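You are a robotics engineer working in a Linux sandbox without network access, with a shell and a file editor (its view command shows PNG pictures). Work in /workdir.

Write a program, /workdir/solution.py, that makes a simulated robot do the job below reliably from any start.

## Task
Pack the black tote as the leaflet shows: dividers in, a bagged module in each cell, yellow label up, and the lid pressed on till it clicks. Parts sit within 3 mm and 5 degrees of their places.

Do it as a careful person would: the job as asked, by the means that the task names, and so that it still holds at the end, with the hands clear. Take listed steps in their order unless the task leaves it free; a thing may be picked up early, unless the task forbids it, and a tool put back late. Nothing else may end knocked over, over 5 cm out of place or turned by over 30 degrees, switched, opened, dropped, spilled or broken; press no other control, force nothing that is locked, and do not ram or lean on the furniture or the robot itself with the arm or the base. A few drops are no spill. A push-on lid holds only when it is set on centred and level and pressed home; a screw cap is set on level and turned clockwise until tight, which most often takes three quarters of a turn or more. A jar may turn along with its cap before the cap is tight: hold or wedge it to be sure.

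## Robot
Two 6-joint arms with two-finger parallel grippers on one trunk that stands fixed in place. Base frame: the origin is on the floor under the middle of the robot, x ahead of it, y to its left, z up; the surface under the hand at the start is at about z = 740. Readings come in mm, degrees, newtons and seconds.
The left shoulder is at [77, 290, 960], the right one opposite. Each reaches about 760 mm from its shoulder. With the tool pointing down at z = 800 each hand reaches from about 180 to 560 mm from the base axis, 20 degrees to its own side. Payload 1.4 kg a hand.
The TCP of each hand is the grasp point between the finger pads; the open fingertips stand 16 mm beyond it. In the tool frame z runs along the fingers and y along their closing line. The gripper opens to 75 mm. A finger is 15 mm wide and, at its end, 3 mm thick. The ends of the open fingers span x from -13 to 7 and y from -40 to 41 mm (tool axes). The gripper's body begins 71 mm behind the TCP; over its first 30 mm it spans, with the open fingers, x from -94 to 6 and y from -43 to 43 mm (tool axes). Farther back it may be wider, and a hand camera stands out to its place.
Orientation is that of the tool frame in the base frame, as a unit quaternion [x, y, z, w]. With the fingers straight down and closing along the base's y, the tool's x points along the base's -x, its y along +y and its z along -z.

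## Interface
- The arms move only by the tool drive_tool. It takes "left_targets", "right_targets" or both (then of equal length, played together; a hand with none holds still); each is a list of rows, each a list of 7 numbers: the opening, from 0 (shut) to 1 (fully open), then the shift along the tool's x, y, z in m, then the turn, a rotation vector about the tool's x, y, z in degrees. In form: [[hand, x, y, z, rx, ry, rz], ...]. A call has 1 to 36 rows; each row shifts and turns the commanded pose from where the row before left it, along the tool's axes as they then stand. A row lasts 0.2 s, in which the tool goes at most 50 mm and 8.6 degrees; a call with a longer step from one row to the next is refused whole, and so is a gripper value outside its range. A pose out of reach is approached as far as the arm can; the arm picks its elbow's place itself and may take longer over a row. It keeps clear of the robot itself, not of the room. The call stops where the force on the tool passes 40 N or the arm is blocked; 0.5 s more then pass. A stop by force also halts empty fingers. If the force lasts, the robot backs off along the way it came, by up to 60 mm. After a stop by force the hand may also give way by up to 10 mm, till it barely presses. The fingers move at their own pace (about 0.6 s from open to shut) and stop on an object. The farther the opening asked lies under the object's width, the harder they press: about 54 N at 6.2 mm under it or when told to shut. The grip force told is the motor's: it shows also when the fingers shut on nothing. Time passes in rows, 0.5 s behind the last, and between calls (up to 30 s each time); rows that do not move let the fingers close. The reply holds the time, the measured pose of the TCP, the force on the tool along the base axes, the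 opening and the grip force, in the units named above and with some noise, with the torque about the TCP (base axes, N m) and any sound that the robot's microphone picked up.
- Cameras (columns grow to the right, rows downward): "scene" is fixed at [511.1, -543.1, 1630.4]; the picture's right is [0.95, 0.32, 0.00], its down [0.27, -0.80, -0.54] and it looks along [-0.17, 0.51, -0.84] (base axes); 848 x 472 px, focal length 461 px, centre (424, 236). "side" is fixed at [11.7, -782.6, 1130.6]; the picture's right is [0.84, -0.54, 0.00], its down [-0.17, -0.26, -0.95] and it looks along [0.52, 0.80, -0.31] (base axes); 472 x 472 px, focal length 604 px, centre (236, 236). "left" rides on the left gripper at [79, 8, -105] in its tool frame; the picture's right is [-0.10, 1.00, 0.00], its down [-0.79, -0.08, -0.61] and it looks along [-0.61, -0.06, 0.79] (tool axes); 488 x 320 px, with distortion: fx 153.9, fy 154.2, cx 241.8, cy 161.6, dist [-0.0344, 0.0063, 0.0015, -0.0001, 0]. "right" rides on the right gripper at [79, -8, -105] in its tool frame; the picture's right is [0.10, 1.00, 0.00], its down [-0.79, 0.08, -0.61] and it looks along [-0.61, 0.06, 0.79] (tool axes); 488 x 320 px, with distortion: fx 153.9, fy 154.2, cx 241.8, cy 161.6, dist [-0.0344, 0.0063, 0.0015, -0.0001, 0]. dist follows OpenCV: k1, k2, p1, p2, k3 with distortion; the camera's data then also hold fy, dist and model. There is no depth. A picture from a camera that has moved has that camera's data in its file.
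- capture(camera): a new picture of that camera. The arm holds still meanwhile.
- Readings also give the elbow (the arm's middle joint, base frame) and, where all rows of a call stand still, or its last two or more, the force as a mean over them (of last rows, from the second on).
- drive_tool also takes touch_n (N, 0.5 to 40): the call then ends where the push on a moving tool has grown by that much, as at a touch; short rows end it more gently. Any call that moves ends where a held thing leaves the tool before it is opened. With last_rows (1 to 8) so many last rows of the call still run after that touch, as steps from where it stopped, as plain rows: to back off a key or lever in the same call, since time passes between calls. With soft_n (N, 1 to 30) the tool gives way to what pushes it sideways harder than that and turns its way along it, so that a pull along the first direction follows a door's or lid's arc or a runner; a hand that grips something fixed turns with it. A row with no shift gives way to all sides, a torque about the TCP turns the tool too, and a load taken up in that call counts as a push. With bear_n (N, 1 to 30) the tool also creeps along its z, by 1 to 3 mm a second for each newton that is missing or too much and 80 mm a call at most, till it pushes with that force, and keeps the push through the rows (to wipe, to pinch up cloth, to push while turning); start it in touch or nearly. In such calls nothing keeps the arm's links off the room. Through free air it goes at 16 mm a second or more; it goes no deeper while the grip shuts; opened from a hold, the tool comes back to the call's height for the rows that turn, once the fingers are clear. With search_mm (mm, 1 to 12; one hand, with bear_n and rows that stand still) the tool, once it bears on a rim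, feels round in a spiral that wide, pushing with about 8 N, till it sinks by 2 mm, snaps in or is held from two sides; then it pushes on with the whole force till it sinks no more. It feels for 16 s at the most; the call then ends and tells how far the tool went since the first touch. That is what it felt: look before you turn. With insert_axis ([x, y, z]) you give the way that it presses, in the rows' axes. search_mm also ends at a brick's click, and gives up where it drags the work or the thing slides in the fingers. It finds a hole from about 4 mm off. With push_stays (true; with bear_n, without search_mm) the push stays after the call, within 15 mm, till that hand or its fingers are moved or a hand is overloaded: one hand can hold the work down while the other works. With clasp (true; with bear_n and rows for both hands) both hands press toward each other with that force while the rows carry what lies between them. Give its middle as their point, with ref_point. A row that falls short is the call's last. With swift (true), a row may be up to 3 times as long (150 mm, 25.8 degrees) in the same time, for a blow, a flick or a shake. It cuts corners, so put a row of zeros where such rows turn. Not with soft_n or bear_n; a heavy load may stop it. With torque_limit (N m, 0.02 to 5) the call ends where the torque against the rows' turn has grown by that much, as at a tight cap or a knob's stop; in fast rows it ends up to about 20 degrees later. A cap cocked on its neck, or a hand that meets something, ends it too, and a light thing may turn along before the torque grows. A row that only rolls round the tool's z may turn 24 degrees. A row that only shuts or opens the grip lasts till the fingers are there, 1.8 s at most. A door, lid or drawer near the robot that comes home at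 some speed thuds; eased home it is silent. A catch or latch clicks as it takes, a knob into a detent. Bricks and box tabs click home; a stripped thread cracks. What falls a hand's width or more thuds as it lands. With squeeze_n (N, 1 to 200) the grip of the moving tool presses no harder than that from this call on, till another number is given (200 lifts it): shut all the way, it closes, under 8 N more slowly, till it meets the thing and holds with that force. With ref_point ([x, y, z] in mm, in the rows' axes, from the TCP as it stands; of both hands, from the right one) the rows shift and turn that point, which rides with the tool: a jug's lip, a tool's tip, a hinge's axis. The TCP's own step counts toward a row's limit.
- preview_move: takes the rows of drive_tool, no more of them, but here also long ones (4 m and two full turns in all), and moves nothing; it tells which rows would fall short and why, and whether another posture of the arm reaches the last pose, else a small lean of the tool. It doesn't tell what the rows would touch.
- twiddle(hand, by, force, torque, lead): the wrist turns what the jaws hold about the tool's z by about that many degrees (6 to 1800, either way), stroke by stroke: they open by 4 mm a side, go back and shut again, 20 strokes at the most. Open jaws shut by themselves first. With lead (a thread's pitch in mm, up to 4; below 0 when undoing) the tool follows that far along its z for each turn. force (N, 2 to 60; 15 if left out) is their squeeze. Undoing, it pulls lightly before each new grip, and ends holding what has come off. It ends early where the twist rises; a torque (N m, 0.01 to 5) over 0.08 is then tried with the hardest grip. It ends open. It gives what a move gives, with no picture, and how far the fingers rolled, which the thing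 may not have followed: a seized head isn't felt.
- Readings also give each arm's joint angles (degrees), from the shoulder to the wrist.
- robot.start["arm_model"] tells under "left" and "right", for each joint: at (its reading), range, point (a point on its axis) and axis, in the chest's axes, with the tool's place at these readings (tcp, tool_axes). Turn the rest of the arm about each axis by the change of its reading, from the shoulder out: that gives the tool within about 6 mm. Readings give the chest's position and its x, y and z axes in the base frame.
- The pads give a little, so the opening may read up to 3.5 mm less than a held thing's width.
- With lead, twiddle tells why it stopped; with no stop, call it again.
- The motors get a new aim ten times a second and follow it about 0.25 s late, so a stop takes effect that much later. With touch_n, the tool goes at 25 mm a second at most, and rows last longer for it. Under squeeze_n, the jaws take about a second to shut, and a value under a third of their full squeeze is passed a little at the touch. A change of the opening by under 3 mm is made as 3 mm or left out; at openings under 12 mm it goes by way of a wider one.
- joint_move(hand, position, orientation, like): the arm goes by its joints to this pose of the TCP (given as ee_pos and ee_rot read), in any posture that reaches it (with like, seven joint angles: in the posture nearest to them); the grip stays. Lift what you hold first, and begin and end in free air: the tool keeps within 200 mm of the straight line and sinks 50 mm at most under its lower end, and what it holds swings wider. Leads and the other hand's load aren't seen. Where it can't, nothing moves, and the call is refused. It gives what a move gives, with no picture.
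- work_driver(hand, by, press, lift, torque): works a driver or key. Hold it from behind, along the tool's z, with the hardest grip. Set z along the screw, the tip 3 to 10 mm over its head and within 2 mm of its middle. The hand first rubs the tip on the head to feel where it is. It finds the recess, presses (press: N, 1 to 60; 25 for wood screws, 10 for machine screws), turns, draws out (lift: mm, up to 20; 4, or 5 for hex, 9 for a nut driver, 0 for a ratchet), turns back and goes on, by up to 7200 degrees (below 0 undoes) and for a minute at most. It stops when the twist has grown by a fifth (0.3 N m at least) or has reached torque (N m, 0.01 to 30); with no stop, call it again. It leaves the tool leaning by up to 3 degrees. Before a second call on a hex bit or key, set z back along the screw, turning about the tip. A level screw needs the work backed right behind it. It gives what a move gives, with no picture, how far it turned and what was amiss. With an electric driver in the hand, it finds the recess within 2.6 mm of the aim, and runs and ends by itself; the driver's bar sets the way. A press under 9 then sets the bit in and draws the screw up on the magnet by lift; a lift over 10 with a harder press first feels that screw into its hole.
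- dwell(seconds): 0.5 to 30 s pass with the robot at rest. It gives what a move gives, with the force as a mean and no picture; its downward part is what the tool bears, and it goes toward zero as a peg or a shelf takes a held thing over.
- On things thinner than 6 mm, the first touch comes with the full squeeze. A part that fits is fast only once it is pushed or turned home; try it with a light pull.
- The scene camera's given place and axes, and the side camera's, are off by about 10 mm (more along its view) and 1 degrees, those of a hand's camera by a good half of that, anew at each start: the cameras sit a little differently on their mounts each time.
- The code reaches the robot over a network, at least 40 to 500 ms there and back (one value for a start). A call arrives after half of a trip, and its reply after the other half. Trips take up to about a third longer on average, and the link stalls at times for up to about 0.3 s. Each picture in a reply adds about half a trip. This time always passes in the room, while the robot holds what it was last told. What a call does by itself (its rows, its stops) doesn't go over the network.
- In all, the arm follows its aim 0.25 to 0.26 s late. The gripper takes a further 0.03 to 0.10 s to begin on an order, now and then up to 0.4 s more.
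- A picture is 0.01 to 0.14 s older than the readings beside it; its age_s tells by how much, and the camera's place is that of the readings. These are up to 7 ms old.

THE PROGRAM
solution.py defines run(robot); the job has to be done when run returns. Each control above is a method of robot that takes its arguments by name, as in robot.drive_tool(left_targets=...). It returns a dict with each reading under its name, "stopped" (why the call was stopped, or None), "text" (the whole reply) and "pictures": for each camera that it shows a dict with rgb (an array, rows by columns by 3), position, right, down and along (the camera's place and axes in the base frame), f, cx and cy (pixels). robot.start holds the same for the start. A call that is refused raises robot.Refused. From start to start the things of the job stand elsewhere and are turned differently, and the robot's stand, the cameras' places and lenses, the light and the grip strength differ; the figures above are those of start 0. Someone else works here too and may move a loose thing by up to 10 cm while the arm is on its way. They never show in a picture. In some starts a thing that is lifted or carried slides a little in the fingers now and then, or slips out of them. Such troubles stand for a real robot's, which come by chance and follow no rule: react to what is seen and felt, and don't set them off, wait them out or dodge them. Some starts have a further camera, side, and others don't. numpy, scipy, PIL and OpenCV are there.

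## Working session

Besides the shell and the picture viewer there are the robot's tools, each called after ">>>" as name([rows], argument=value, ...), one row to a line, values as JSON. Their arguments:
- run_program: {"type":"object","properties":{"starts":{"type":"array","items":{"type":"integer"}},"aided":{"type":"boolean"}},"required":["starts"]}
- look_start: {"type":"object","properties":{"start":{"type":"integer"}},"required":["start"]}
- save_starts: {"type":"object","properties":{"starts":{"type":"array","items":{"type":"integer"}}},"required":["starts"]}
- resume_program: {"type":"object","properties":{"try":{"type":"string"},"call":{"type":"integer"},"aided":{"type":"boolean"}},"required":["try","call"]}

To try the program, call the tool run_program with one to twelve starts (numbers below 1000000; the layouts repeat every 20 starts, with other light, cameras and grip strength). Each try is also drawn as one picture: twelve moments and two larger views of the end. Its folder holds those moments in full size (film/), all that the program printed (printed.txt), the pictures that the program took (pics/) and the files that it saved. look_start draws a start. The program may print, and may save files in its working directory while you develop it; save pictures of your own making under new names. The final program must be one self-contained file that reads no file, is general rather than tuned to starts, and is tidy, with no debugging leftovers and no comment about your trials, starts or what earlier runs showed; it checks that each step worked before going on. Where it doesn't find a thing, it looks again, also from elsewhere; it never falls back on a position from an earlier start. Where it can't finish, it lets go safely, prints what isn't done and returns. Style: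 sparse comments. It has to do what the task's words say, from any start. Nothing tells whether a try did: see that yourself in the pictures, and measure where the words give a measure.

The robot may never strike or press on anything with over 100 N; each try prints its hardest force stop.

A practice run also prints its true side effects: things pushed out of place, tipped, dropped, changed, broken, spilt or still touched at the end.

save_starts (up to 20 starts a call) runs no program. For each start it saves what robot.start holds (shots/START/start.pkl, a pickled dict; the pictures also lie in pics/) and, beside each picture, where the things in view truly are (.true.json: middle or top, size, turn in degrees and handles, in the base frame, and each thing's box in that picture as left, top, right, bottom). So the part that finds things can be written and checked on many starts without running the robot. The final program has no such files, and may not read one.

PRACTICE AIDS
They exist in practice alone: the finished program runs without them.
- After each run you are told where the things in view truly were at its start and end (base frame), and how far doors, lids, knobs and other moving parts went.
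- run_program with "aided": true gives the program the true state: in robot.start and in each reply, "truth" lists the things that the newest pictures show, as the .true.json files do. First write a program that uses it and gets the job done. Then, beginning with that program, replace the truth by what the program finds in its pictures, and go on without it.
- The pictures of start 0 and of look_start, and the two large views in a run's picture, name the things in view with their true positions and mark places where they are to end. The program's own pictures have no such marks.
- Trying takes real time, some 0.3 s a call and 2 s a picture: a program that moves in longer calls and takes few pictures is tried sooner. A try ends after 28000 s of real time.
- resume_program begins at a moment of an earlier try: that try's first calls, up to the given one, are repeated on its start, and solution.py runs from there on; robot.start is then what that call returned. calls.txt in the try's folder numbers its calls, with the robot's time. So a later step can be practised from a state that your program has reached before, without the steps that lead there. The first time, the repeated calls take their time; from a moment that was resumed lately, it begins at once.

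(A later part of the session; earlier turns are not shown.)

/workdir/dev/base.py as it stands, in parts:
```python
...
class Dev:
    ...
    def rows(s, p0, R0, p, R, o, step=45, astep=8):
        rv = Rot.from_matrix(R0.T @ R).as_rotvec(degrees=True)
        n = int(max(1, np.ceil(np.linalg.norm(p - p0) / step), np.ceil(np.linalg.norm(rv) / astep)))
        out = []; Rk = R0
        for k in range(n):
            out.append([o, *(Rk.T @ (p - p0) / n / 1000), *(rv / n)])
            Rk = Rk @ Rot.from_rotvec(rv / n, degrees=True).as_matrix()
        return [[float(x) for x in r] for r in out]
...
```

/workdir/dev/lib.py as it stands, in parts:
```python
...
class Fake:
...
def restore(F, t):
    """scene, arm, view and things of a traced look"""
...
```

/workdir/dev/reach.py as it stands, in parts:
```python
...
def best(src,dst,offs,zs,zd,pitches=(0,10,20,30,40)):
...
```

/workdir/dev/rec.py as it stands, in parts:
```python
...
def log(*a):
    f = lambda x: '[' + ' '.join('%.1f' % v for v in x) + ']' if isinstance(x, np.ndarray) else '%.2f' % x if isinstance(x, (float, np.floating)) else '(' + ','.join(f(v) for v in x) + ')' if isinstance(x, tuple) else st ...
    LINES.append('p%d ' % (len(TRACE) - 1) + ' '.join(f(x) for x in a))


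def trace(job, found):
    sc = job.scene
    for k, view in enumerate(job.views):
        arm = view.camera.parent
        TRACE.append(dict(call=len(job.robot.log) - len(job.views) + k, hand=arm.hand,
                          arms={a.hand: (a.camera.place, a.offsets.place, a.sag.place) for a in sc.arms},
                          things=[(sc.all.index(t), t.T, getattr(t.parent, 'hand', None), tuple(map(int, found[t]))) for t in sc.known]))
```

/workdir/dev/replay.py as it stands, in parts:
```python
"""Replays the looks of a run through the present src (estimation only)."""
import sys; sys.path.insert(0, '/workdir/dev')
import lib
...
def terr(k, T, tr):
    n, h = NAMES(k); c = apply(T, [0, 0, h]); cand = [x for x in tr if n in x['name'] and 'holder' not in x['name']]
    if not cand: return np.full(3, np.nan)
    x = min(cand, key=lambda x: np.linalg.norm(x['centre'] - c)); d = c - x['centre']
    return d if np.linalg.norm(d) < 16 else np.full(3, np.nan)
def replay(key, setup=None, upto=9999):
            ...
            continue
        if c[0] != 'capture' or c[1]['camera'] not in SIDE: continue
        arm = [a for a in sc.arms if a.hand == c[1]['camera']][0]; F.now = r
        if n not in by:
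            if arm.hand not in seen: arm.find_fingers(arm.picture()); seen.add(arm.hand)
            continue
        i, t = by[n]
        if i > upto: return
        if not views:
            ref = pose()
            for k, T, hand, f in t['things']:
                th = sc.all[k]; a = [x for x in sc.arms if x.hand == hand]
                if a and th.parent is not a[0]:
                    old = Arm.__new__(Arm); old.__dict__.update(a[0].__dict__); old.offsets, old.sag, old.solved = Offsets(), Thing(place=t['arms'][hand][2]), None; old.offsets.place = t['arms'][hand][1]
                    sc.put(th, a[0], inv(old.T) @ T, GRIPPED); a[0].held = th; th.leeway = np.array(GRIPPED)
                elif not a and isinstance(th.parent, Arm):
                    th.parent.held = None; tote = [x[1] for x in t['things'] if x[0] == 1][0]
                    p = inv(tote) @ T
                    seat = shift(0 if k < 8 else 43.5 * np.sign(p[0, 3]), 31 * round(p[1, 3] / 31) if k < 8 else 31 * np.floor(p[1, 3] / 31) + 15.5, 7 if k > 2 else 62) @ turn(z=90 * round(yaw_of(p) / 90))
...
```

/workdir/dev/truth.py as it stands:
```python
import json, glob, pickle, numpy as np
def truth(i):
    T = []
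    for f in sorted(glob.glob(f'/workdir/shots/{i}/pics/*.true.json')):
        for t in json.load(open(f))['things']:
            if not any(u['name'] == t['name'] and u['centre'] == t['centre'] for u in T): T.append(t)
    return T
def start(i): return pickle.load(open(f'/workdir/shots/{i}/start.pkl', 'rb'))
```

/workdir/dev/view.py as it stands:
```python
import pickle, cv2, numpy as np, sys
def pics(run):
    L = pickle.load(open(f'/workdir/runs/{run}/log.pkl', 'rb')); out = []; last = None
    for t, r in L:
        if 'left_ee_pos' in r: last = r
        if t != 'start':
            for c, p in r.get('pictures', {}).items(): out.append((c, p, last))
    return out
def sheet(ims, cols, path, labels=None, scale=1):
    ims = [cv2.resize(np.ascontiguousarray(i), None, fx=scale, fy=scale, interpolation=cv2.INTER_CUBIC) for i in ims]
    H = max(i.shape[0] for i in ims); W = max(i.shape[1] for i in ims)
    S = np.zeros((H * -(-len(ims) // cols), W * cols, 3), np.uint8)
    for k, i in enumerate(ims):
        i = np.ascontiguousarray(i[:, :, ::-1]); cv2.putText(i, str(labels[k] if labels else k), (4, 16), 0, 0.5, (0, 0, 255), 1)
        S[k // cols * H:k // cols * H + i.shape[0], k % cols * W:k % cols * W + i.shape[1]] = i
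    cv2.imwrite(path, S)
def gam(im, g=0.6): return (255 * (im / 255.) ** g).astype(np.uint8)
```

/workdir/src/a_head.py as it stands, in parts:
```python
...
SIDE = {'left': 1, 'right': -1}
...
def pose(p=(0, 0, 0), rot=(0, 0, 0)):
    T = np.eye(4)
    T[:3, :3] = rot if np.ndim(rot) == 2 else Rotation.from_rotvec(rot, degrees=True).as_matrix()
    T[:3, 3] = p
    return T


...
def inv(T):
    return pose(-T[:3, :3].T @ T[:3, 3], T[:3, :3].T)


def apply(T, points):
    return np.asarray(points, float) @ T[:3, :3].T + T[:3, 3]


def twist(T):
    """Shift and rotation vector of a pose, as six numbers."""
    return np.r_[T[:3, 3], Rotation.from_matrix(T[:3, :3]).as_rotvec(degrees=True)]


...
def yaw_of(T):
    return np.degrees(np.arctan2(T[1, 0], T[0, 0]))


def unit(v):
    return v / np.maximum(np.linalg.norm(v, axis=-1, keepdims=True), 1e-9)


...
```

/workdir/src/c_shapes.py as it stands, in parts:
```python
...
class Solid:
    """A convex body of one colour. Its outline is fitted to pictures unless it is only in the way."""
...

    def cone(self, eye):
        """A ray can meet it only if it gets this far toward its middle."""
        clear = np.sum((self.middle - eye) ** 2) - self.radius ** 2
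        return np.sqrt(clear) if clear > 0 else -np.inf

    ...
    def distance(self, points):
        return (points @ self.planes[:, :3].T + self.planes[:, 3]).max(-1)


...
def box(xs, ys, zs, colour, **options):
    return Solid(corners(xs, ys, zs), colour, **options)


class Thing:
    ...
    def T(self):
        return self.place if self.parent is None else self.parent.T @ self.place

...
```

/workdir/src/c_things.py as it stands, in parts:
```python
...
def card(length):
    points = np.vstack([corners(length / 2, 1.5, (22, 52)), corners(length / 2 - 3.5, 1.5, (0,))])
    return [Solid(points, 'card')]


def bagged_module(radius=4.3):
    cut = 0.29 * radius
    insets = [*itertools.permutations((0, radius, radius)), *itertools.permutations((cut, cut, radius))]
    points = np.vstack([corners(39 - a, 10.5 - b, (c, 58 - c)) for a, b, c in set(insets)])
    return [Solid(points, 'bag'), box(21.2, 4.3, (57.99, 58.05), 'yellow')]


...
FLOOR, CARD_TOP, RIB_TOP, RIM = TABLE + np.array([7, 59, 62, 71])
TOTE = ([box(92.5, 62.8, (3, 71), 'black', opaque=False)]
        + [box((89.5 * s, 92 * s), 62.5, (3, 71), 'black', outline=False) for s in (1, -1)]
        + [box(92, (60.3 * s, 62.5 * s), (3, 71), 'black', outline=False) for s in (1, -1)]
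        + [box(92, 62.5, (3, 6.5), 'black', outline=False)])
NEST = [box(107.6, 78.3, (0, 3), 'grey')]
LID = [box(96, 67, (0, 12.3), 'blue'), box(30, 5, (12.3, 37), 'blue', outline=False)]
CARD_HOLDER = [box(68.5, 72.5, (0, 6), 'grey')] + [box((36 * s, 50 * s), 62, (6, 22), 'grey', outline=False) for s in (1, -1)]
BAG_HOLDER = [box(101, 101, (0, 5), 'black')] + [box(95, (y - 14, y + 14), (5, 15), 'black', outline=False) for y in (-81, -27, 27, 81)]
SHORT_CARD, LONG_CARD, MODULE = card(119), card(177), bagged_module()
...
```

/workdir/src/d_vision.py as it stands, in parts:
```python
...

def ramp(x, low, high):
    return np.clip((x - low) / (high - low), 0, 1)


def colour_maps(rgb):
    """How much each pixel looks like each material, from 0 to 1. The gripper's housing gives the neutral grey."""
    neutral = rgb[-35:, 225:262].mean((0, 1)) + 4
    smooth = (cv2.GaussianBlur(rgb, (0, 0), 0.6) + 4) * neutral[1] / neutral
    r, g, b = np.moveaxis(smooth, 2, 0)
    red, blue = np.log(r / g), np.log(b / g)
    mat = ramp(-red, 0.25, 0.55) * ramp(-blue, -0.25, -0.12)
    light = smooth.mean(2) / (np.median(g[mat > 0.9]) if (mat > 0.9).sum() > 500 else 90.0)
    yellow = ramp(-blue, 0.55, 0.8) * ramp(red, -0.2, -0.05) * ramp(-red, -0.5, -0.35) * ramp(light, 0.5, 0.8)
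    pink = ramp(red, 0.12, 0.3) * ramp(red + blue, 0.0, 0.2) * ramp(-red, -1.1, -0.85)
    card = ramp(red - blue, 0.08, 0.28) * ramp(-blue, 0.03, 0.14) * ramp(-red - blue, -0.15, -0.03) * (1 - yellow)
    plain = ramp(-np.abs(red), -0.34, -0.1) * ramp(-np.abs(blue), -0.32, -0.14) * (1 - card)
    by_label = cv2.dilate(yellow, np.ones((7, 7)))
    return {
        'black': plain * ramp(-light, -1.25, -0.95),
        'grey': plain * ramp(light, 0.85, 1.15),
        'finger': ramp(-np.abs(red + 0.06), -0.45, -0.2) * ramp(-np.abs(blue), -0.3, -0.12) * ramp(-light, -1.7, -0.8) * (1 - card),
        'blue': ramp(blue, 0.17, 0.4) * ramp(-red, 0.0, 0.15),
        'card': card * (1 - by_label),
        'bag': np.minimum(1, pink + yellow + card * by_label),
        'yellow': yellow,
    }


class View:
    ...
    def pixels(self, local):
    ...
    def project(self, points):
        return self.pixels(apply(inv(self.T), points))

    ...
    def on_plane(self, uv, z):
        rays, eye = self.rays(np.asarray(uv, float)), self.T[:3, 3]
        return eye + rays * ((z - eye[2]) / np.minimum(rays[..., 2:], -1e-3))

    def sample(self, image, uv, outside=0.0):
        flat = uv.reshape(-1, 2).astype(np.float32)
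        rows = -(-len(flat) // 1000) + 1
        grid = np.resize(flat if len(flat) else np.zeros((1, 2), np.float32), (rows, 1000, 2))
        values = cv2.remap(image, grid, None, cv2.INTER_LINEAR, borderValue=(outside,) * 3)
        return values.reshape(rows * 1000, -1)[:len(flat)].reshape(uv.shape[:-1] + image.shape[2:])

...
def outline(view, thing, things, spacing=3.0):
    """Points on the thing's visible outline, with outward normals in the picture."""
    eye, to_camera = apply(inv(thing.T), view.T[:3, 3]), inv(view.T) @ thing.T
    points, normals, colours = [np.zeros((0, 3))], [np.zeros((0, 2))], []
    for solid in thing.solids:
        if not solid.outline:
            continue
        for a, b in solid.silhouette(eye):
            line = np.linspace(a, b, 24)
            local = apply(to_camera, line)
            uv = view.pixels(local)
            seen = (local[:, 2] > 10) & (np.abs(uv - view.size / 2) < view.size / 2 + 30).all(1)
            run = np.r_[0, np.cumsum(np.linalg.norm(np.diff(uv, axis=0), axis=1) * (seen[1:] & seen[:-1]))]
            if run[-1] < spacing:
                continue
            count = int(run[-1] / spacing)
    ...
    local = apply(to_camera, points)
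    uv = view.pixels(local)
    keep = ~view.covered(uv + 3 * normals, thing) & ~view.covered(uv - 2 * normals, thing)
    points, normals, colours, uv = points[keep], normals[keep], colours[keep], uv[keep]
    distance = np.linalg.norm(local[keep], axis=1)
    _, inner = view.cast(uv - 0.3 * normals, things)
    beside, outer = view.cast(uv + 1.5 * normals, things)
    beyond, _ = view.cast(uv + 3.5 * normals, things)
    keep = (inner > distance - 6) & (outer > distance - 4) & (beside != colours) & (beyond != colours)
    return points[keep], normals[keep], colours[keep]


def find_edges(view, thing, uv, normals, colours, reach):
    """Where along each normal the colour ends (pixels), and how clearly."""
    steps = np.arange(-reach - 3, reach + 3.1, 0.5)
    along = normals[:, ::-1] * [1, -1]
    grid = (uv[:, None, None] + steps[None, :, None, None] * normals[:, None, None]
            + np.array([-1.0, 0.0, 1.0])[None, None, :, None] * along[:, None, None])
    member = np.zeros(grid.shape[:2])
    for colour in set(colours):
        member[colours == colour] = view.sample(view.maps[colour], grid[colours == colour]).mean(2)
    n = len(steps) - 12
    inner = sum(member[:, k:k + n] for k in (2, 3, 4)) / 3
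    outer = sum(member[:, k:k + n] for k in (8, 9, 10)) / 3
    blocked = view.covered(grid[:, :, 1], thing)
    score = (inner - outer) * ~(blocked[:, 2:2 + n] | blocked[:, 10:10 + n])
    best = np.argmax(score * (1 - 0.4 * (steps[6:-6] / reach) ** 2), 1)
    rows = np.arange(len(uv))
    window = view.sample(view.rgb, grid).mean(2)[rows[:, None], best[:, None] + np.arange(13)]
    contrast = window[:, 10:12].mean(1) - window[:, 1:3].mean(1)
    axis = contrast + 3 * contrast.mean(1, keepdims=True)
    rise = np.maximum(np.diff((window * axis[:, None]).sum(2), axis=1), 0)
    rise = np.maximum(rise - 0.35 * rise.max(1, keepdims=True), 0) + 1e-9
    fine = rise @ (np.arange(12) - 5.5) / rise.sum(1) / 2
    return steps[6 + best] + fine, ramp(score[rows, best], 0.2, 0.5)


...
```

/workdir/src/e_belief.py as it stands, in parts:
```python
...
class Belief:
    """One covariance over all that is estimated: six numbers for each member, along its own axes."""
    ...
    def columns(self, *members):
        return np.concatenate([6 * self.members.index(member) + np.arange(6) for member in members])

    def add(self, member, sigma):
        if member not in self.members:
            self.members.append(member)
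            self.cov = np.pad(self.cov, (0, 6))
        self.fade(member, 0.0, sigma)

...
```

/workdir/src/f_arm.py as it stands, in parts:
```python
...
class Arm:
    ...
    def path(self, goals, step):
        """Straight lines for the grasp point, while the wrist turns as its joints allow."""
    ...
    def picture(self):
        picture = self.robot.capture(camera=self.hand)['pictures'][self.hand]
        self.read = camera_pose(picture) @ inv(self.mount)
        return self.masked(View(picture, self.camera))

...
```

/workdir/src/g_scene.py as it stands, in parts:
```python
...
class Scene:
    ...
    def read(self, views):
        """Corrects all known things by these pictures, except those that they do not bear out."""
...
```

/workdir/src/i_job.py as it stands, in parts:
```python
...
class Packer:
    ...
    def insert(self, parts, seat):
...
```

View /workdir/tmp/a.png

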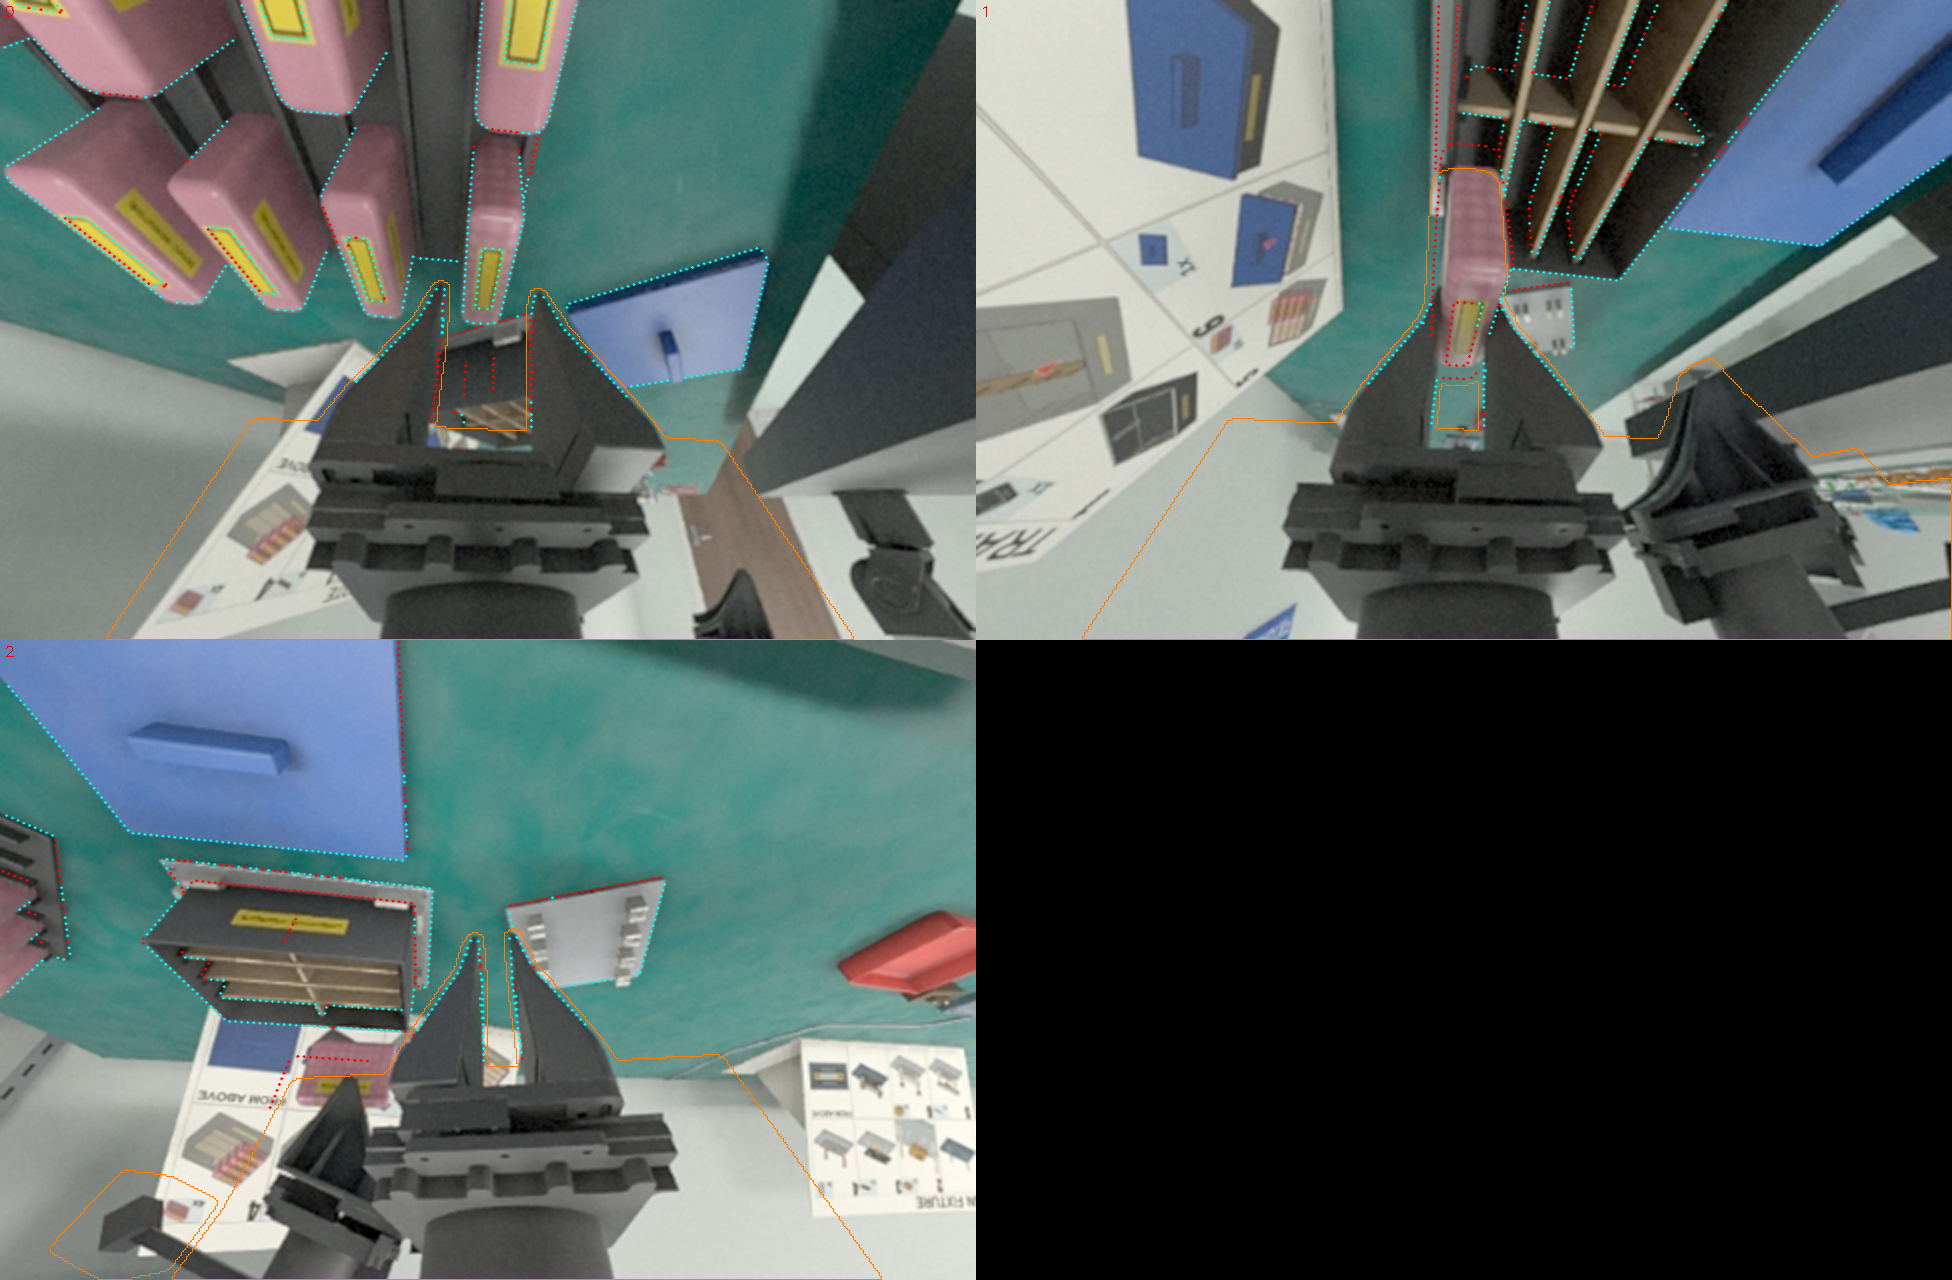

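```bash
cd /workdir && cat > tmp/d.py <<'E'
import sys; sys.path.insert(0,'dev')
from lib import *
F=Fake('010_start7'); TR = pickle.load(open(f'/workdir/runs/010_start7/trace.pkl', 'rb'))
for i in (46,48,56):
    t=TR[i]; sc,arm,v=restore(F,t); print(twist(arm.held.place))
    n=t['call']
    for c,r in F.L[n-3:n]: print(c[0], list(c[1]), r.get('right_ee_pos'), r.get('right_joint angles'))
    print(arm.read[:3,3])
E
OMP_NUM_THREADS=1 python3 tmp/d.py
```

```text
[  19.24    0.02   50.13 -177.07   -0.07   31.49]
drive_tool ['right_targets'] [328.0, -246.7, 875.4] [9.1, 0.5, 0.0, 127.7, 39.5, 76.1, -44.7]
drive_tool ['left_targets'] [328.0, -246.6, 875.4] [9.2, 0.5, 0.0, 127.7, 39.5, 76.1, -44.7]
drive_tool ['right_targets'] [476.7, 23.9, 879.7] [36.8, 63.9, 0.0, 28.9, 75.5, 75.0, -52.0]
[479.98  25.73 884.54]
[  19.25    0.02   50.   -177.05   -0.07   31.44]
drive_tool ['right_targets'] [477.0, 26.7, 874.5] [36.9, 63.8, 0.0, 30.4, 73.9, 74.5, -52.6]
drive_tool ['right_targets'] [477.9, 26.1, 866.4] [36.7, 64.3, 0.0, 31.3, 73.0, 74.3, -52.7]
drive_tool ['right_targets'] [478.2, 25.8, 866.5] [36.7, 64.3, 0.0, 31.2, 73.0, 74.3, -52.7]
[479.22  25.01 866.37]
[  20.17    0.     52.32 -177.01   -0.03   32.42]
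drive_tool ['right_targets', 'squeeze_n'] [374.2, -275.6, 796.4] [2.4, 19.2, 0.0, 126.6, 22.9, 74.4, -51.3]
drive_tool ['right_targets'] [372.6, -276.0, 875.2] [2.3, 9.5, 0.0, 117.8, 41.9, 74.5, -51.3]
drive_tool ['right_targets'] [450.0, 23.3, 883.0] [38.5, 54.6, 0.0, 46.0, 68.2, 75.3, -49.8]
[450.63  22.98 882.8 ]
```

```bash
cd /workdir && python3 - <<'E'
s=open('dev/replay.py').read()
s=s.replace("        if not views:\n            ref = pose()\n","        if not views:\n            arm.picture()\n")
s=s.replace("import sys; sys.path.insert(0, '/workdir/dev')","import os; os.environ['OMP_NUM_THREADS'] = os.environ['OPENBLAS_NUM_THREADS'] = '1'\nimport sys; sys.path.insert(0, '/workdir/dev')")
open('dev/replay.py','w').write(s)

s=open('src/d_vision.py').read()
old=s[s.index("    window = view.sample(view.rgb, grid)"):s.index("    rise = np.maximum(np.diff(")]
new='''    window = view.sample(view.rgb, grid).mean(2)[rows[:, None], best[:, None] + np.arange(13)]
    inside, outside = window[:, 1:3].mean(1), window[:, 10:12].mean(1)
    # the mix of channels that tells the two sides apart best, however each is shaded
    noise = NOISE + 0.06 * (inside[:, :, None] * inside[:, None] + outside[:, :, None] * outside[:, None])
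    axis = np.linalg.solve(noise, (outside - inside)[..., None])[..., 0]
'''
s=s.replace(old,new).replace("def ramp(x","NOISE = 60 * np.eye(3)\n\n\ndef ramp(x",1)
open('src/d_vision.py','w').write(s)
E
time python3 dev/replay.py 010
```

```text
7 short  rel [-0.6  0.3  0.4] tote [ 1.3 -0.2  0. ] 59 60 195 263
9 short  rel [-0.7  0.3  0.3] tote [ 1.4 -0.6  0. ] 62 62 193 268
11 short  rel [-0.   0.3  0.3] tote [ 0.5 -0.7  0. ] 46 49 169 286
17 long d rel [ 0.2 -0.6  0.1] tote [ 0.5 -0.7  0. ] 58 67 123 226
19 long d rel [ 0.4 -0.4 -0.1] tote [ 0.6 -0.8  0. ] 59 65 96 205
21 long d rel [-0.7 -1.6 -0. ] tote [ 0.7 -0.8  0. ] 61 69 148 219
27 long d rel [ 0.  -0.1 -0.1] tote [ 0.7 -1.6  0. ] 72 75 153 206
29 long d rel [-0.6  0.4  0.5] tote [ 0.8 -1.7  0. ] 55 58 153 208
31 long d rel [-0.2  0.   0.5] tote [ 0.8 -1.6  0. ] 55 57 152 226
37 long d rel [-0.   0.   0.3] tote [ 0.7 -1.5  0. ] 67 72 134 209
39 long d rel [-0.2  1.  -0. ] tote [ 0.8 -1.6  0. ] 60 66 132 211
41 long d rel [-0.2  0.6  0.1] tote [ 0.9 -1.7  0. ] 57 58 159 233
47 module rel [-0.7  0.2  0. ] tote [2.9 0.4 0. ] 60 79 149 218
49 module rel [-0.6  0.1  0.9] tote [ 3.   0.5 -0. ] 60 83 141 219
51 module rel [-0.9  0.5  0.8] tote [ 2.9  0.6 -0. ] 45 66 160 223
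57 module rel [-0.9  0.7 -0.8] tote [ 3.7  1.6 -0. ] 59 74 141 215
59 module rel [-0.2  0.8 -0.7] tote [ 3.8  1.7 -0. ] 63 86 147 225
61 module rel [-0.7  1.1 -0.7] tote [ 3.8  1.8 -0. ] 40 65 173 239
67 module rel [ 0.2  0.5 -0.3] tote [ 4.   2.1 -0. ] 66 80 150 214
69 module rel [-0.4 -0.3  0.4] tote [ 4.1  2.2 -0. ] 75 90 154 222
71 module rel [-1.  -1.6  2.4] tote [ 4.   2.3 -0. ] 35 61 173 234
77 module rel [ 0.3 -1.   0.3] tote [ 4.2  2.3 -0. ] 67 83 141 197
79 module rel [ 0.1 -1.1  0.5] tote [ 4.4  2.2 -0. ] 73 85 143 197
81 module rel [ 0.2 -1.2 -0.5] tote [ 4.5  2.1 -0. ] 77 87 135 198
83 module rel [ 0.4 -1.3 -0.5] tote [ 4.7  2.  -0. ] 77 88 135 198
cards [-0.22  0.03  0.19] [0.35 0.64 0.2 ]
modules [-0.33 -0.2   0.14] [0.48 0.89 0.86]
short divider [0.34 0.45 7.12] [-0.4   0.3   0.12]
long divider [ -0.39 -30.6    8.76] [-0.28 -0.2   1.76]
long divider [-1.36  0.08  8.73] [ 0.02 -1.47  1.72]
long divider [-1.18 31.42  8.28] [-0.21 -1.38  1.28]
module [ 43.76 -47.16   7.72] [-0.5  -0.14  0.71]
module [ 42.72 -17.68   7.29] [-0.46  0.56  0.29]
module [44.23 14.47  6.79] [-0.67  0.09 -0.21]
real	1m13.160s
user	1m12.878s
sys	0m0.116s
```

```bash
cd /workdir && cat > tmp/d.py <<'E'
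import sys; sys.path.insert(0,'dev')
from replay import *
def rect(v,T,o,ex,ey,w,h,S=5):
    a,b=np.meshgrid(np.arange(-w,w,1/S),np.arange(-h,h,1/S))
    P=np.array(o)+a[...,None]*ex+b[...,None]*ey
    im=gam(v.sample(v.rgb,v.project(apply(T,P))).clip(0,255),0.6).copy()
    for k in range(-200,201,10):
        if abs(k)<w: im[::3,int((k+w)*S)]=(255,0,0) if k%50==0 else (0,255,255)
        if abs(k)<h: im[int((k+h)*S),::3]=(255,0,0) if k%50==0 else (0,255,255)
    return im
ims=[]
X,Y,Z=np.eye(3)
for i, sc, views, found, tr in replay('010', upto=69):
    if i==45:
        m=sc.modules
        m=min(m,key=lambda t:np.linalg.norm(t.T[:3,3]-views[0].on_plane([60,110],790)))
        s=np.sign(apply(inv(m.T),views[0].T[:3,3])[1])
        ims.append(rect(views[0],m.T,[0,10.5*s,30],X,-Z,50,40,8))
        m=min(sc.modules,key=lambda t:np.linalg.norm(t.T[:3,3]-views[0].on_plane([245,140],803)))
        ims.append(rect(views[0],m.T,[0,0,58],X,Y,50,40,8))
    if i==69:
        s=np.sign(apply(inv(sc.tote.T),views[1].T[:3,3])[1]); print(s, yaw_of(sc.tote.T))
        ims.append(rect(views[1],sc.tote.T,[0,63*s,40],X,-Z,110,50,3.6))
        m=sc.arms[1].held; s=np.sign(apply(inv(m.T),views[1].T[:3,3])[1])
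        ims.append(rect(views[1],m.T,[0,10.5*s,30],X,-Z,50,40,8))
sheet(ims,2,'tmp/a.png')
E
python3 tmp/d.py
```

```text
1.0 90.39307325864655
```

View /workdir/tmp/a.png

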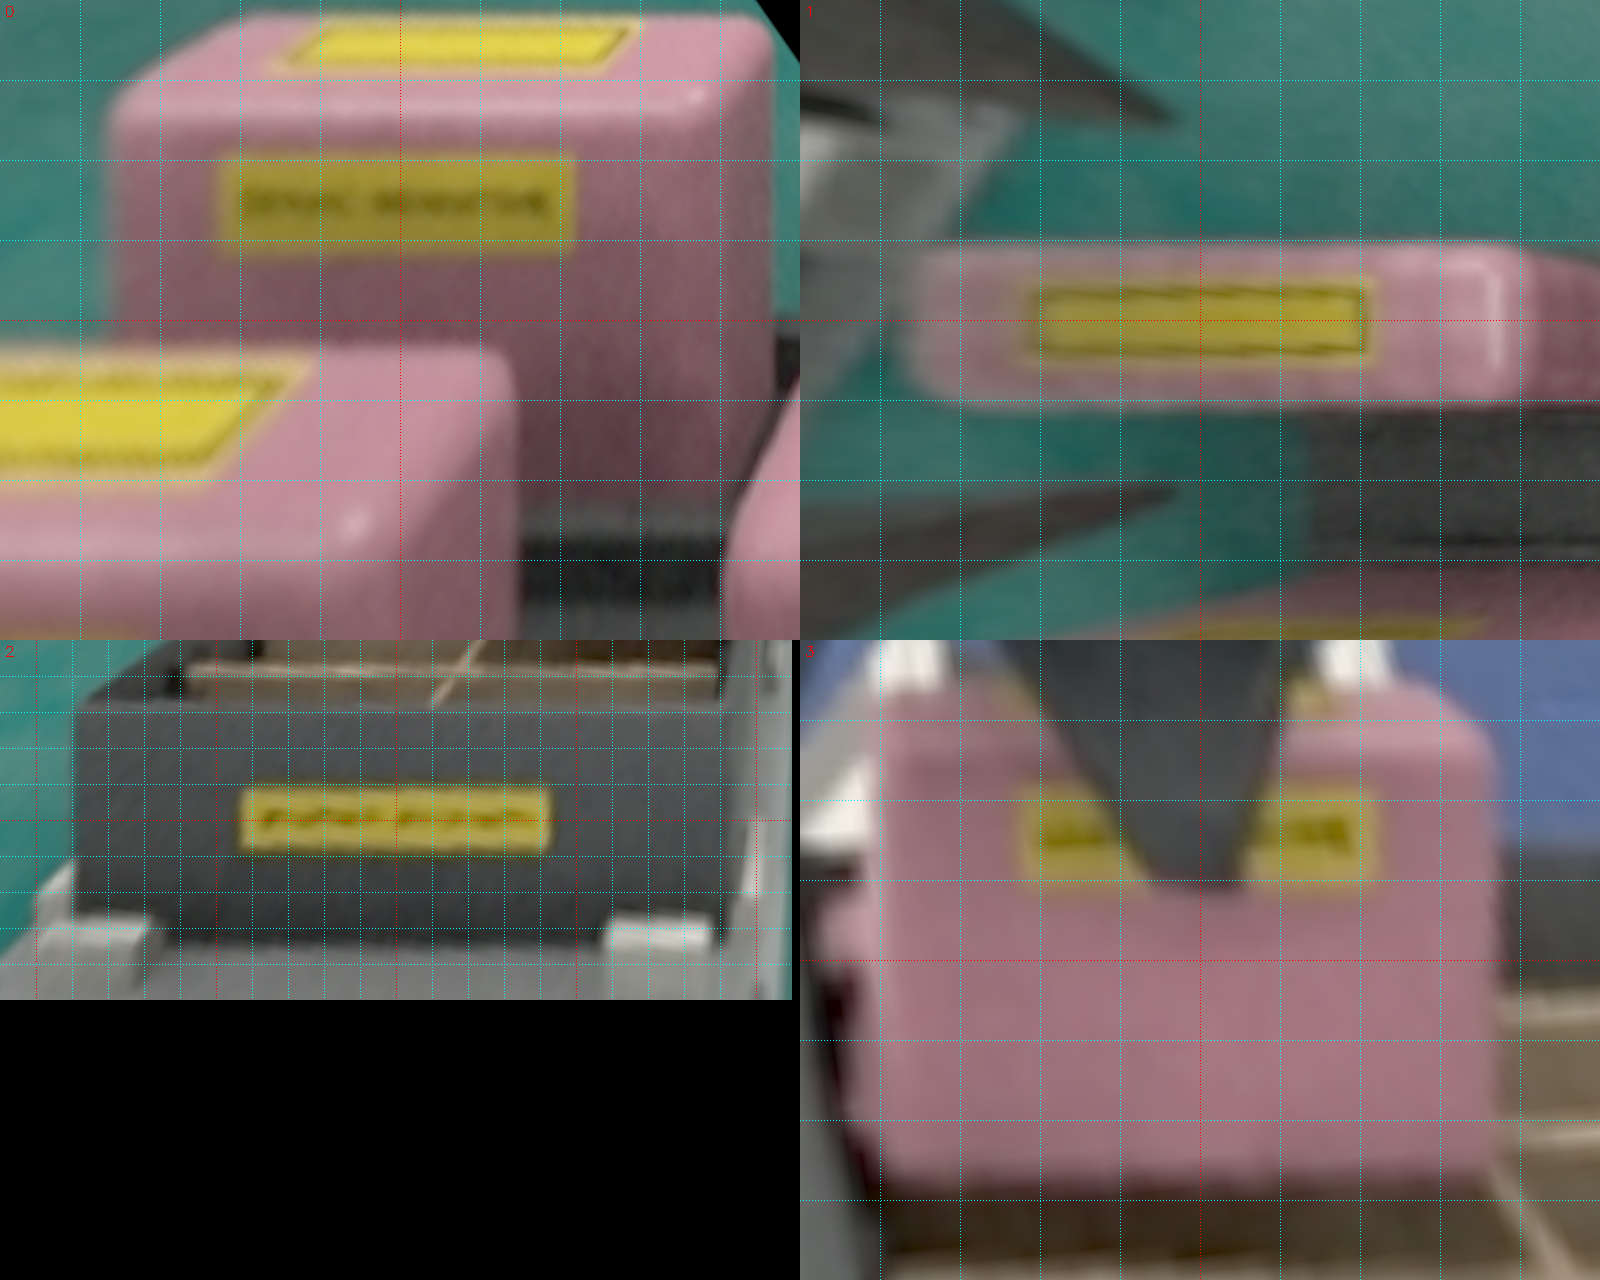

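```bash
cd /workdir && python3 - <<'E'
s=open('src/c_shapes.py').read()
s=s.replace("    return [Solid(points, 'card')]","    return [Solid(points, 'card'), box(length / 2, 1.5, (51.99, 52.05), 'card top')]")
s=s.replace("    return [Solid(points, 'bag'), box(21.2, 4.3, (57.99, 58.05), 'yellow')]",
"""    labels = [box(22, 5.6, (57.99, 58.05), 'label')] + [box(22, (10.49 * s, 10.55 * s), (38.5, 51), 'label') for s in (1, -1)]
    return [Solid(points, 'bag')] + labels""")
open('src/c_shapes.py','w').write(s)
s=open('src/c_things.py').read()
s=s.replace("""TOTE = ([box(92.5, 62.8, (3, 71), 'black', opaque=False)]
        + [box((89.5 * s, 92 * s), 62.5, (3, 71), 'black', outline=False) for s in (1, -1)]
        + [box(92, (60.3 * s, 62.5 * s), (3, 71), 'black', outline=False) for s in (1, -1)]
        + [box(92, 62.5, (3, 6.5), 'black', outline=False)])""",
"""TOTE = ([box(92.5, 63.5, (18, 71), 'black', opaque=False), box(43, (63.49, 63.55), (31, 49), 'label')]
        + [box((89.5 * s, 92.4 * s), 63.4, (3, 70.9), 'black', outline=False) for s in (1, -1)]
        + [box(92.4, (60.5 * s, 63.4 * s), (3, 70.9), 'black', outline=False) for s in (1, -1)]
        + [box(92.4, 63.4, (3, 6.5), 'black', outline=False)])""")
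open('src/c_things.py','w').write(s)
s=open('src/d_vision.py').read()
s=s.replace("'black': plain * ramp(-light, -1.25, -0.95),","'black': plain * ramp(-light, -1.6, -1.2),")
s=s.replace("        'yellow': yellow,\n","        'card top': card * (1 - by_label) * ramp(np.log(light), -0.9, 0.5),\n        'label': yellow,\n")
s=s.replace("""    keep = (inner > distance - 6) & (outer > distance - 4) & (beside != colours) & (beyond != colours)
""","""    alike = np.array([a.startswith(own) or b.startswith(own) for a, b, own in zip(beside, beyond, colours)], bool)
    keep = (inner > distance - 1.5 * (own_depth := 4)) & (outer > distance - 4) & ~alike
""").replace("1.5 * (own_depth := 4)","6")
s=s.replace("""        if not solid.outline:
            continue
        for a, b""","""        if not solid.outline or solid.colour == 'label' and not solid.facing(eye):
            continue
        for a, b""")
open('src/d_vision.py','w').write(s)
s=open('src/c_shapes.py').read()
s=s.replace("    def cone(self","""    def facing(self, eye):
        \"\"\"Whether a flat solid on a body's face is seen from outside, and not edge on.\"\"\"
        axis = np.ptp(self.points, axis=0).argmin()
        return unit(eye - self.middle)[axis] * np.sign(self.middle[axis]) > 0.25

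    def cone(self""")
open('src/c_shapes.py','w').write(s)
E
cat > dev/geo.py <<'E'
"""geo.py runs...: replays with the solids' sizes and the lenses as further unknowns."""
import sys; sys.path.insert(0, '/workdir/dev')
from replay import *
class Par:
    def __init__(s): s.place = np.zeros(6)
    def nudge(s, d): s.place = s.place + d
SOL = dict(tote=TOTE[0], tlabel=TOTE[1], nest=NEST[0], lid=LID[0], chold=CARD_HOLDER[0], bhold=BAG_HOLDER[0], short=SHORT_CARD[0], stop=SHORT_CARD[1], long=LONG_CARD[0], ltop=LONG_CARD[1],
           mod=MODULE[0], mtop=MODULE[1], mside=MODULE[2], mside2=MODULE[3])
SOL.update(handle=LID[1])
PAR = {k: Par() for k in SOL}; KEY = {id(v): k for k, v in SOL.items()}
LENS = {}
plain = Belief.misses
def misses(self, view, thing, points, normals, target):
    miss, rates = plain(self, view, thing, points, normals, target)
    to_camera = inv(view.T) @ thing.T; local = apply(to_camera, points); uv = view.pixels(local)
    own = (np.stack([((view.pixels(local + 0.01 * e) - uv) * normals).sum(1) for e in np.eye(3)], 1) * 100) @ to_camera[:3, :3]
    sol = [s for s in thing.solids if s.outline]
    which = np.argmin([np.abs(s.distance(points)) + 1e-3 * s.radius / 100 for s in sol], 0)
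    for j, s in enumerate(sol):
        if id(s) not in KEY: continue
        m = which == j; p = PAR[KEY[id(s)]]; lo, hi = s.points.min(0), s.points.max(0)
        t = np.where(hi - lo > 0.2, 2 * (points[m] - lo) / (hi - lo) - 1, 0)
        J = np.hstack([own[m] * t, own[m]])   # half sizes, centre
        rates[np.ix_(m, self.columns(p))] = J; miss[m] -= J @ p.place
    p = LENS[view.camera.parent.hand]; d = (uv - view.centre); r2 = ((d / view.focal) ** 2).sum(1)
    J = np.stack([(d * normals).sum(1) / 100, normals[:, 0], normals[:, 1], (d * normals).sum(1) * r2 / 100, (d * normals)[:, 1] / 100, 0 * r2], 1)
    rates[:, self.columns(p)] = J; miss -= J @ p.place
    return miss, rates
Belief.misses = misses
def setup(sc):
    for k, p in PAR.items():
        p.place = np.zeros(6)
        sc.belief.add(p, {'tote': [1, 1, .5, 0, 0, .5], 'tlabel': [1, 0, 1, 1, 0.5, 1], 'mtop': [1, 1, 0, 0, 0, .5], 'stop': [1, .5, 0, 0, 0, .5], 'ltop': [1, .5, 0, 0, 0, .5], 'mside': [1, 0, 1, 0, .5, 1], 'mside2': [1, 0, 1, 0, .5, 1], 'handle': [2, 2, 1, 0, 0, 1]}.get(k, [1, 1, .5, 0, 0, .5]))
    for h in SIDE: LENS[h] = Par(); sc.belief.add(LENS[h], np.array([1, 1, 1, .5, .3, 0]) * float(os.environ.get('LENS', 0)))
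for key in sys.argv[1:]:
    for i, sc, views, found, tr in replay(key, setup): pass
    print(key, 'tote err', terr(1, sc.tote.T, tr))
    for k, p in [*PAR.items(), *LENS.items()]: print('%7s' % k, p.place, np.sqrt(np.diag(sc.belief.cov)[sc.belief.columns(p)]))
E
(LENS=0 python3 dev/geo.py 010 > tmp/g0.txt 2>&1 &  LENS=1 python3 dev/geo.py 010 > tmp/g1.txt 2>&1; wait); cat tmp/g0.txt tmp/g1.txt
```

```text
Traceback (most recent call last):
  File "/workdir/dev/geo.py", line 7, in <module>
    SOL = dict(tote=TOTE[0], tlabel=TOTE[1], nest=NEST[0], lid=LID[0], chold=CARD_HOLDER[0], bhold=BAG_HOLDER[0], short=SHORT_CARD[0], stop=SHORT_CARD[1], long=LONG_CARD[0], ltop=LONG_CARD[1],
                                                                                                                                            ~~~~~~~~~~^^^
IndexError: list index out of range
Traceback (most recent call last):
  File "/workdir/dev/geo.py", line 7, in <module>
    SOL = dict(tote=TOTE[0], tlabel=TOTE[1], nest=NEST[0], lid=LID[0], chold=CARD_HOLDER[0], bhold=BAG_HOLDER[0], short=SHORT_CARD[0], stop=SHORT_CARD[1], long=LONG_CARD[0], ltop=LONG_CARD[1],
                                                                                                                                            ~~~~~~~~~~^^^
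IndexError: list index out of range
```

```bash
cd /workdir && python3 - <<'E'
s=open('src/c_things.py').read()
s=s.replace("    return [Solid(points, 'card')]","    return [Solid(points, 'card'), box(length / 2, 1.5, (51.99, 52.05), 'card top')]")
s=s.replace("    return [Solid(points, 'bag'), box(21.2, 4.3, (57.99, 58.05), 'yellow')]",
"""    labels = [box(22, 5.6, (57.99, 58.05), 'label')] + [box(22, (10.49 * s, 10.55 * s), (38.5, 51), 'label') for s in (1, -1)]
    return [Solid(points, 'bag')] + labels""")
open('src/c_things.py','w').write(s)
E
(LENS=0 python3 dev/geo.py 010 > tmp/g0.txt 2>&1 &  LENS=1 python3 dev/geo.py 010 > tmp/g1.txt 2>&1; wait); cat tmp/g0.txt tmp/g1.txt
```

```text
/workdir/dev/geo.py:38: RuntimeWarning: invalid value encountered in sqrt
  for k, p in [*PAR.items(), *LENS.items()]: print('%7s' % k, p.place, np.sqrt(np.diag(sc.belief.cov)[sc.belief.columns(p)]))
010 tote err [ 3.86  1.08 -0.  ]
   tote [-0.27 -0.24 -0.4   0.    0.   -0.46] [0.2  0.13 0.35  nan  nan 0.36]
 tlabel [-0.2   0.   -0.43  0.54  0.27  0.18] [0.25 0.   0.1  0.26 0.27 0.31]
   nest [ 0.59  0.83 -0.34 -0.    0.   -0.24] [0.21 0.17 0.17  nan  nan 0.22]
    lid [-0.11 -0.05  0.05  0.    0.   -0.77] [0.19 0.17 0.15  nan 0.   0.22]
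  chold [ 1.2   1.2  -1.38  0.   -0.    1.09] [0.24 0.27 0.25  nan  nan 0.29]
  bhold [-0.03 -0.14 -0.4   0.    0.    0.29] [0.28 0.28 0.27 0.   0.   0.24]
  short [-0.67  0.09  0.01  0.   -0.   -0.01] [0.38 0.19 0.43 0.    nan 0.43]
   stop [ 0.23  0.3   0.    0.    0.   -0.01] [0.3  0.04 0.   0.    nan 0.42]
   long [ 0.02  0.07  0.21  0.   -0.   -0.24] [0.25 0.1  0.39 0.    nan 0.39]
   ltop [ 0.21  0.29  0.    0.   -0.   -0.03] [0.49 0.02 0.   0.    nan 0.27]
    mod [ 0.08 -0.06 -0.03  0.   -0.    0.16] [0.08 0.05 0.17  nan  nan 0.25]
   mtop [-0.25 -0.58  0.   -0.    0.   -0.19] [0.1  0.04 0.    nan  nan 0.22]
  mside [ 0.12  0.   -0.22  0.   -0.08 -0.02] [0.24 0.   0.16 0.   0.29 0.44]
 mside2 [-0.05  0.    0.12  0.   -0.04  0.67] [0.1  0.   0.06 0.   0.15 0.25]
 handle [0. 0. 0. 0. 0. 0.] [2. 2. 1. 0. 0. 1.]
   left [0. 0. 0. 0. 0. 0.] [nan nan  0. nan nan  0.]
  right [-0.  0.  0. -0.  0.  0.] [nan  0.  0. nan  0.  0.]
/workdir/dev/geo.py:38: RuntimeWarning: invalid value encountered in sqrt
  for k, p in [*PAR.items(), *LENS.items()]: print('%7s' % k, p.place, np.sqrt(np.diag(sc.belief.cov)[sc.belief.columns(p)]))
010 tote err [ 3.65  0.96 -0.  ]
   tote [-0.29 -0.26 -0.39  0.    0.   -0.49] [0.21 0.14 0.36  nan  nan 0.36]
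 tlabel [-0.16  0.   -0.42  0.48  0.25  0.1 ] [0.25 0.   0.1  0.27 0.28 0.32]
   nest [ 0.67  0.88 -0.44  0.   -0.   -0.34] [0.22 0.17 0.17  nan  nan 0.22]
    lid [-0.11 -0.02  0.07  0.   -0.   -0.77] [0.2  0.19 0.15  nan  nan 0.22]
  chold [ 1.3   1.23 -1.36 -0.   -0.    1.05] [0.23 0.27 0.25  nan  nan 0.29]
  bhold [-0.08 -0.21 -0.36  0.    0.    0.35] [0.29 0.29 0.27 0.   0.   0.24]
  short [-0.47  0.11  0.03  0.    0.   -0.03] [0.39 0.19 0.43 0.    nan 0.43]
   stop [0.22 0.31 0.   0.   0.   0.01] [0.3  0.04 0.   0.    nan 0.42]
   long [ 0.13  0.08  0.21  0.   -0.   -0.25] [0.26 0.1  0.39 0.    nan 0.39]
   ltop [ 0.21  0.29  0.    0.    0.   -0.  ] [0.52 0.02 0.   0.    nan 0.28]
    mod [ 0.06 -0.08  0.02  0.   -0.    0.15] [0.09 0.05 0.17  nan  nan 0.25]
   mtop [-0.25 -0.59  0.   -0.   -0.   -0.17] [0.1  0.04 0.    nan  nan 0.23]
  mside [ 0.1   0.   -0.23  0.   -0.09 -0.02] [0.24 0.   0.16 0.   0.29 0.44]
 mside2 [-0.08  0.    0.13  0.   -0.04  0.72] [0.1  0.   0.07 0.   0.15 0.25]
 handle [0. 0. 0. 0. 0. 0.] [2. 2. 1. 0. 0. 1.]
   left [-0.04  0.07  0.02 -0.05 -0.16  0.  ] [0.23 0.24 0.44 0.09 0.14 0.  ]
  right [ 0.29  0.14 -0.18 -0.09 -0.1   0.  ] [0.19 0.22 0.43 0.1  0.15 0.  ]
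```

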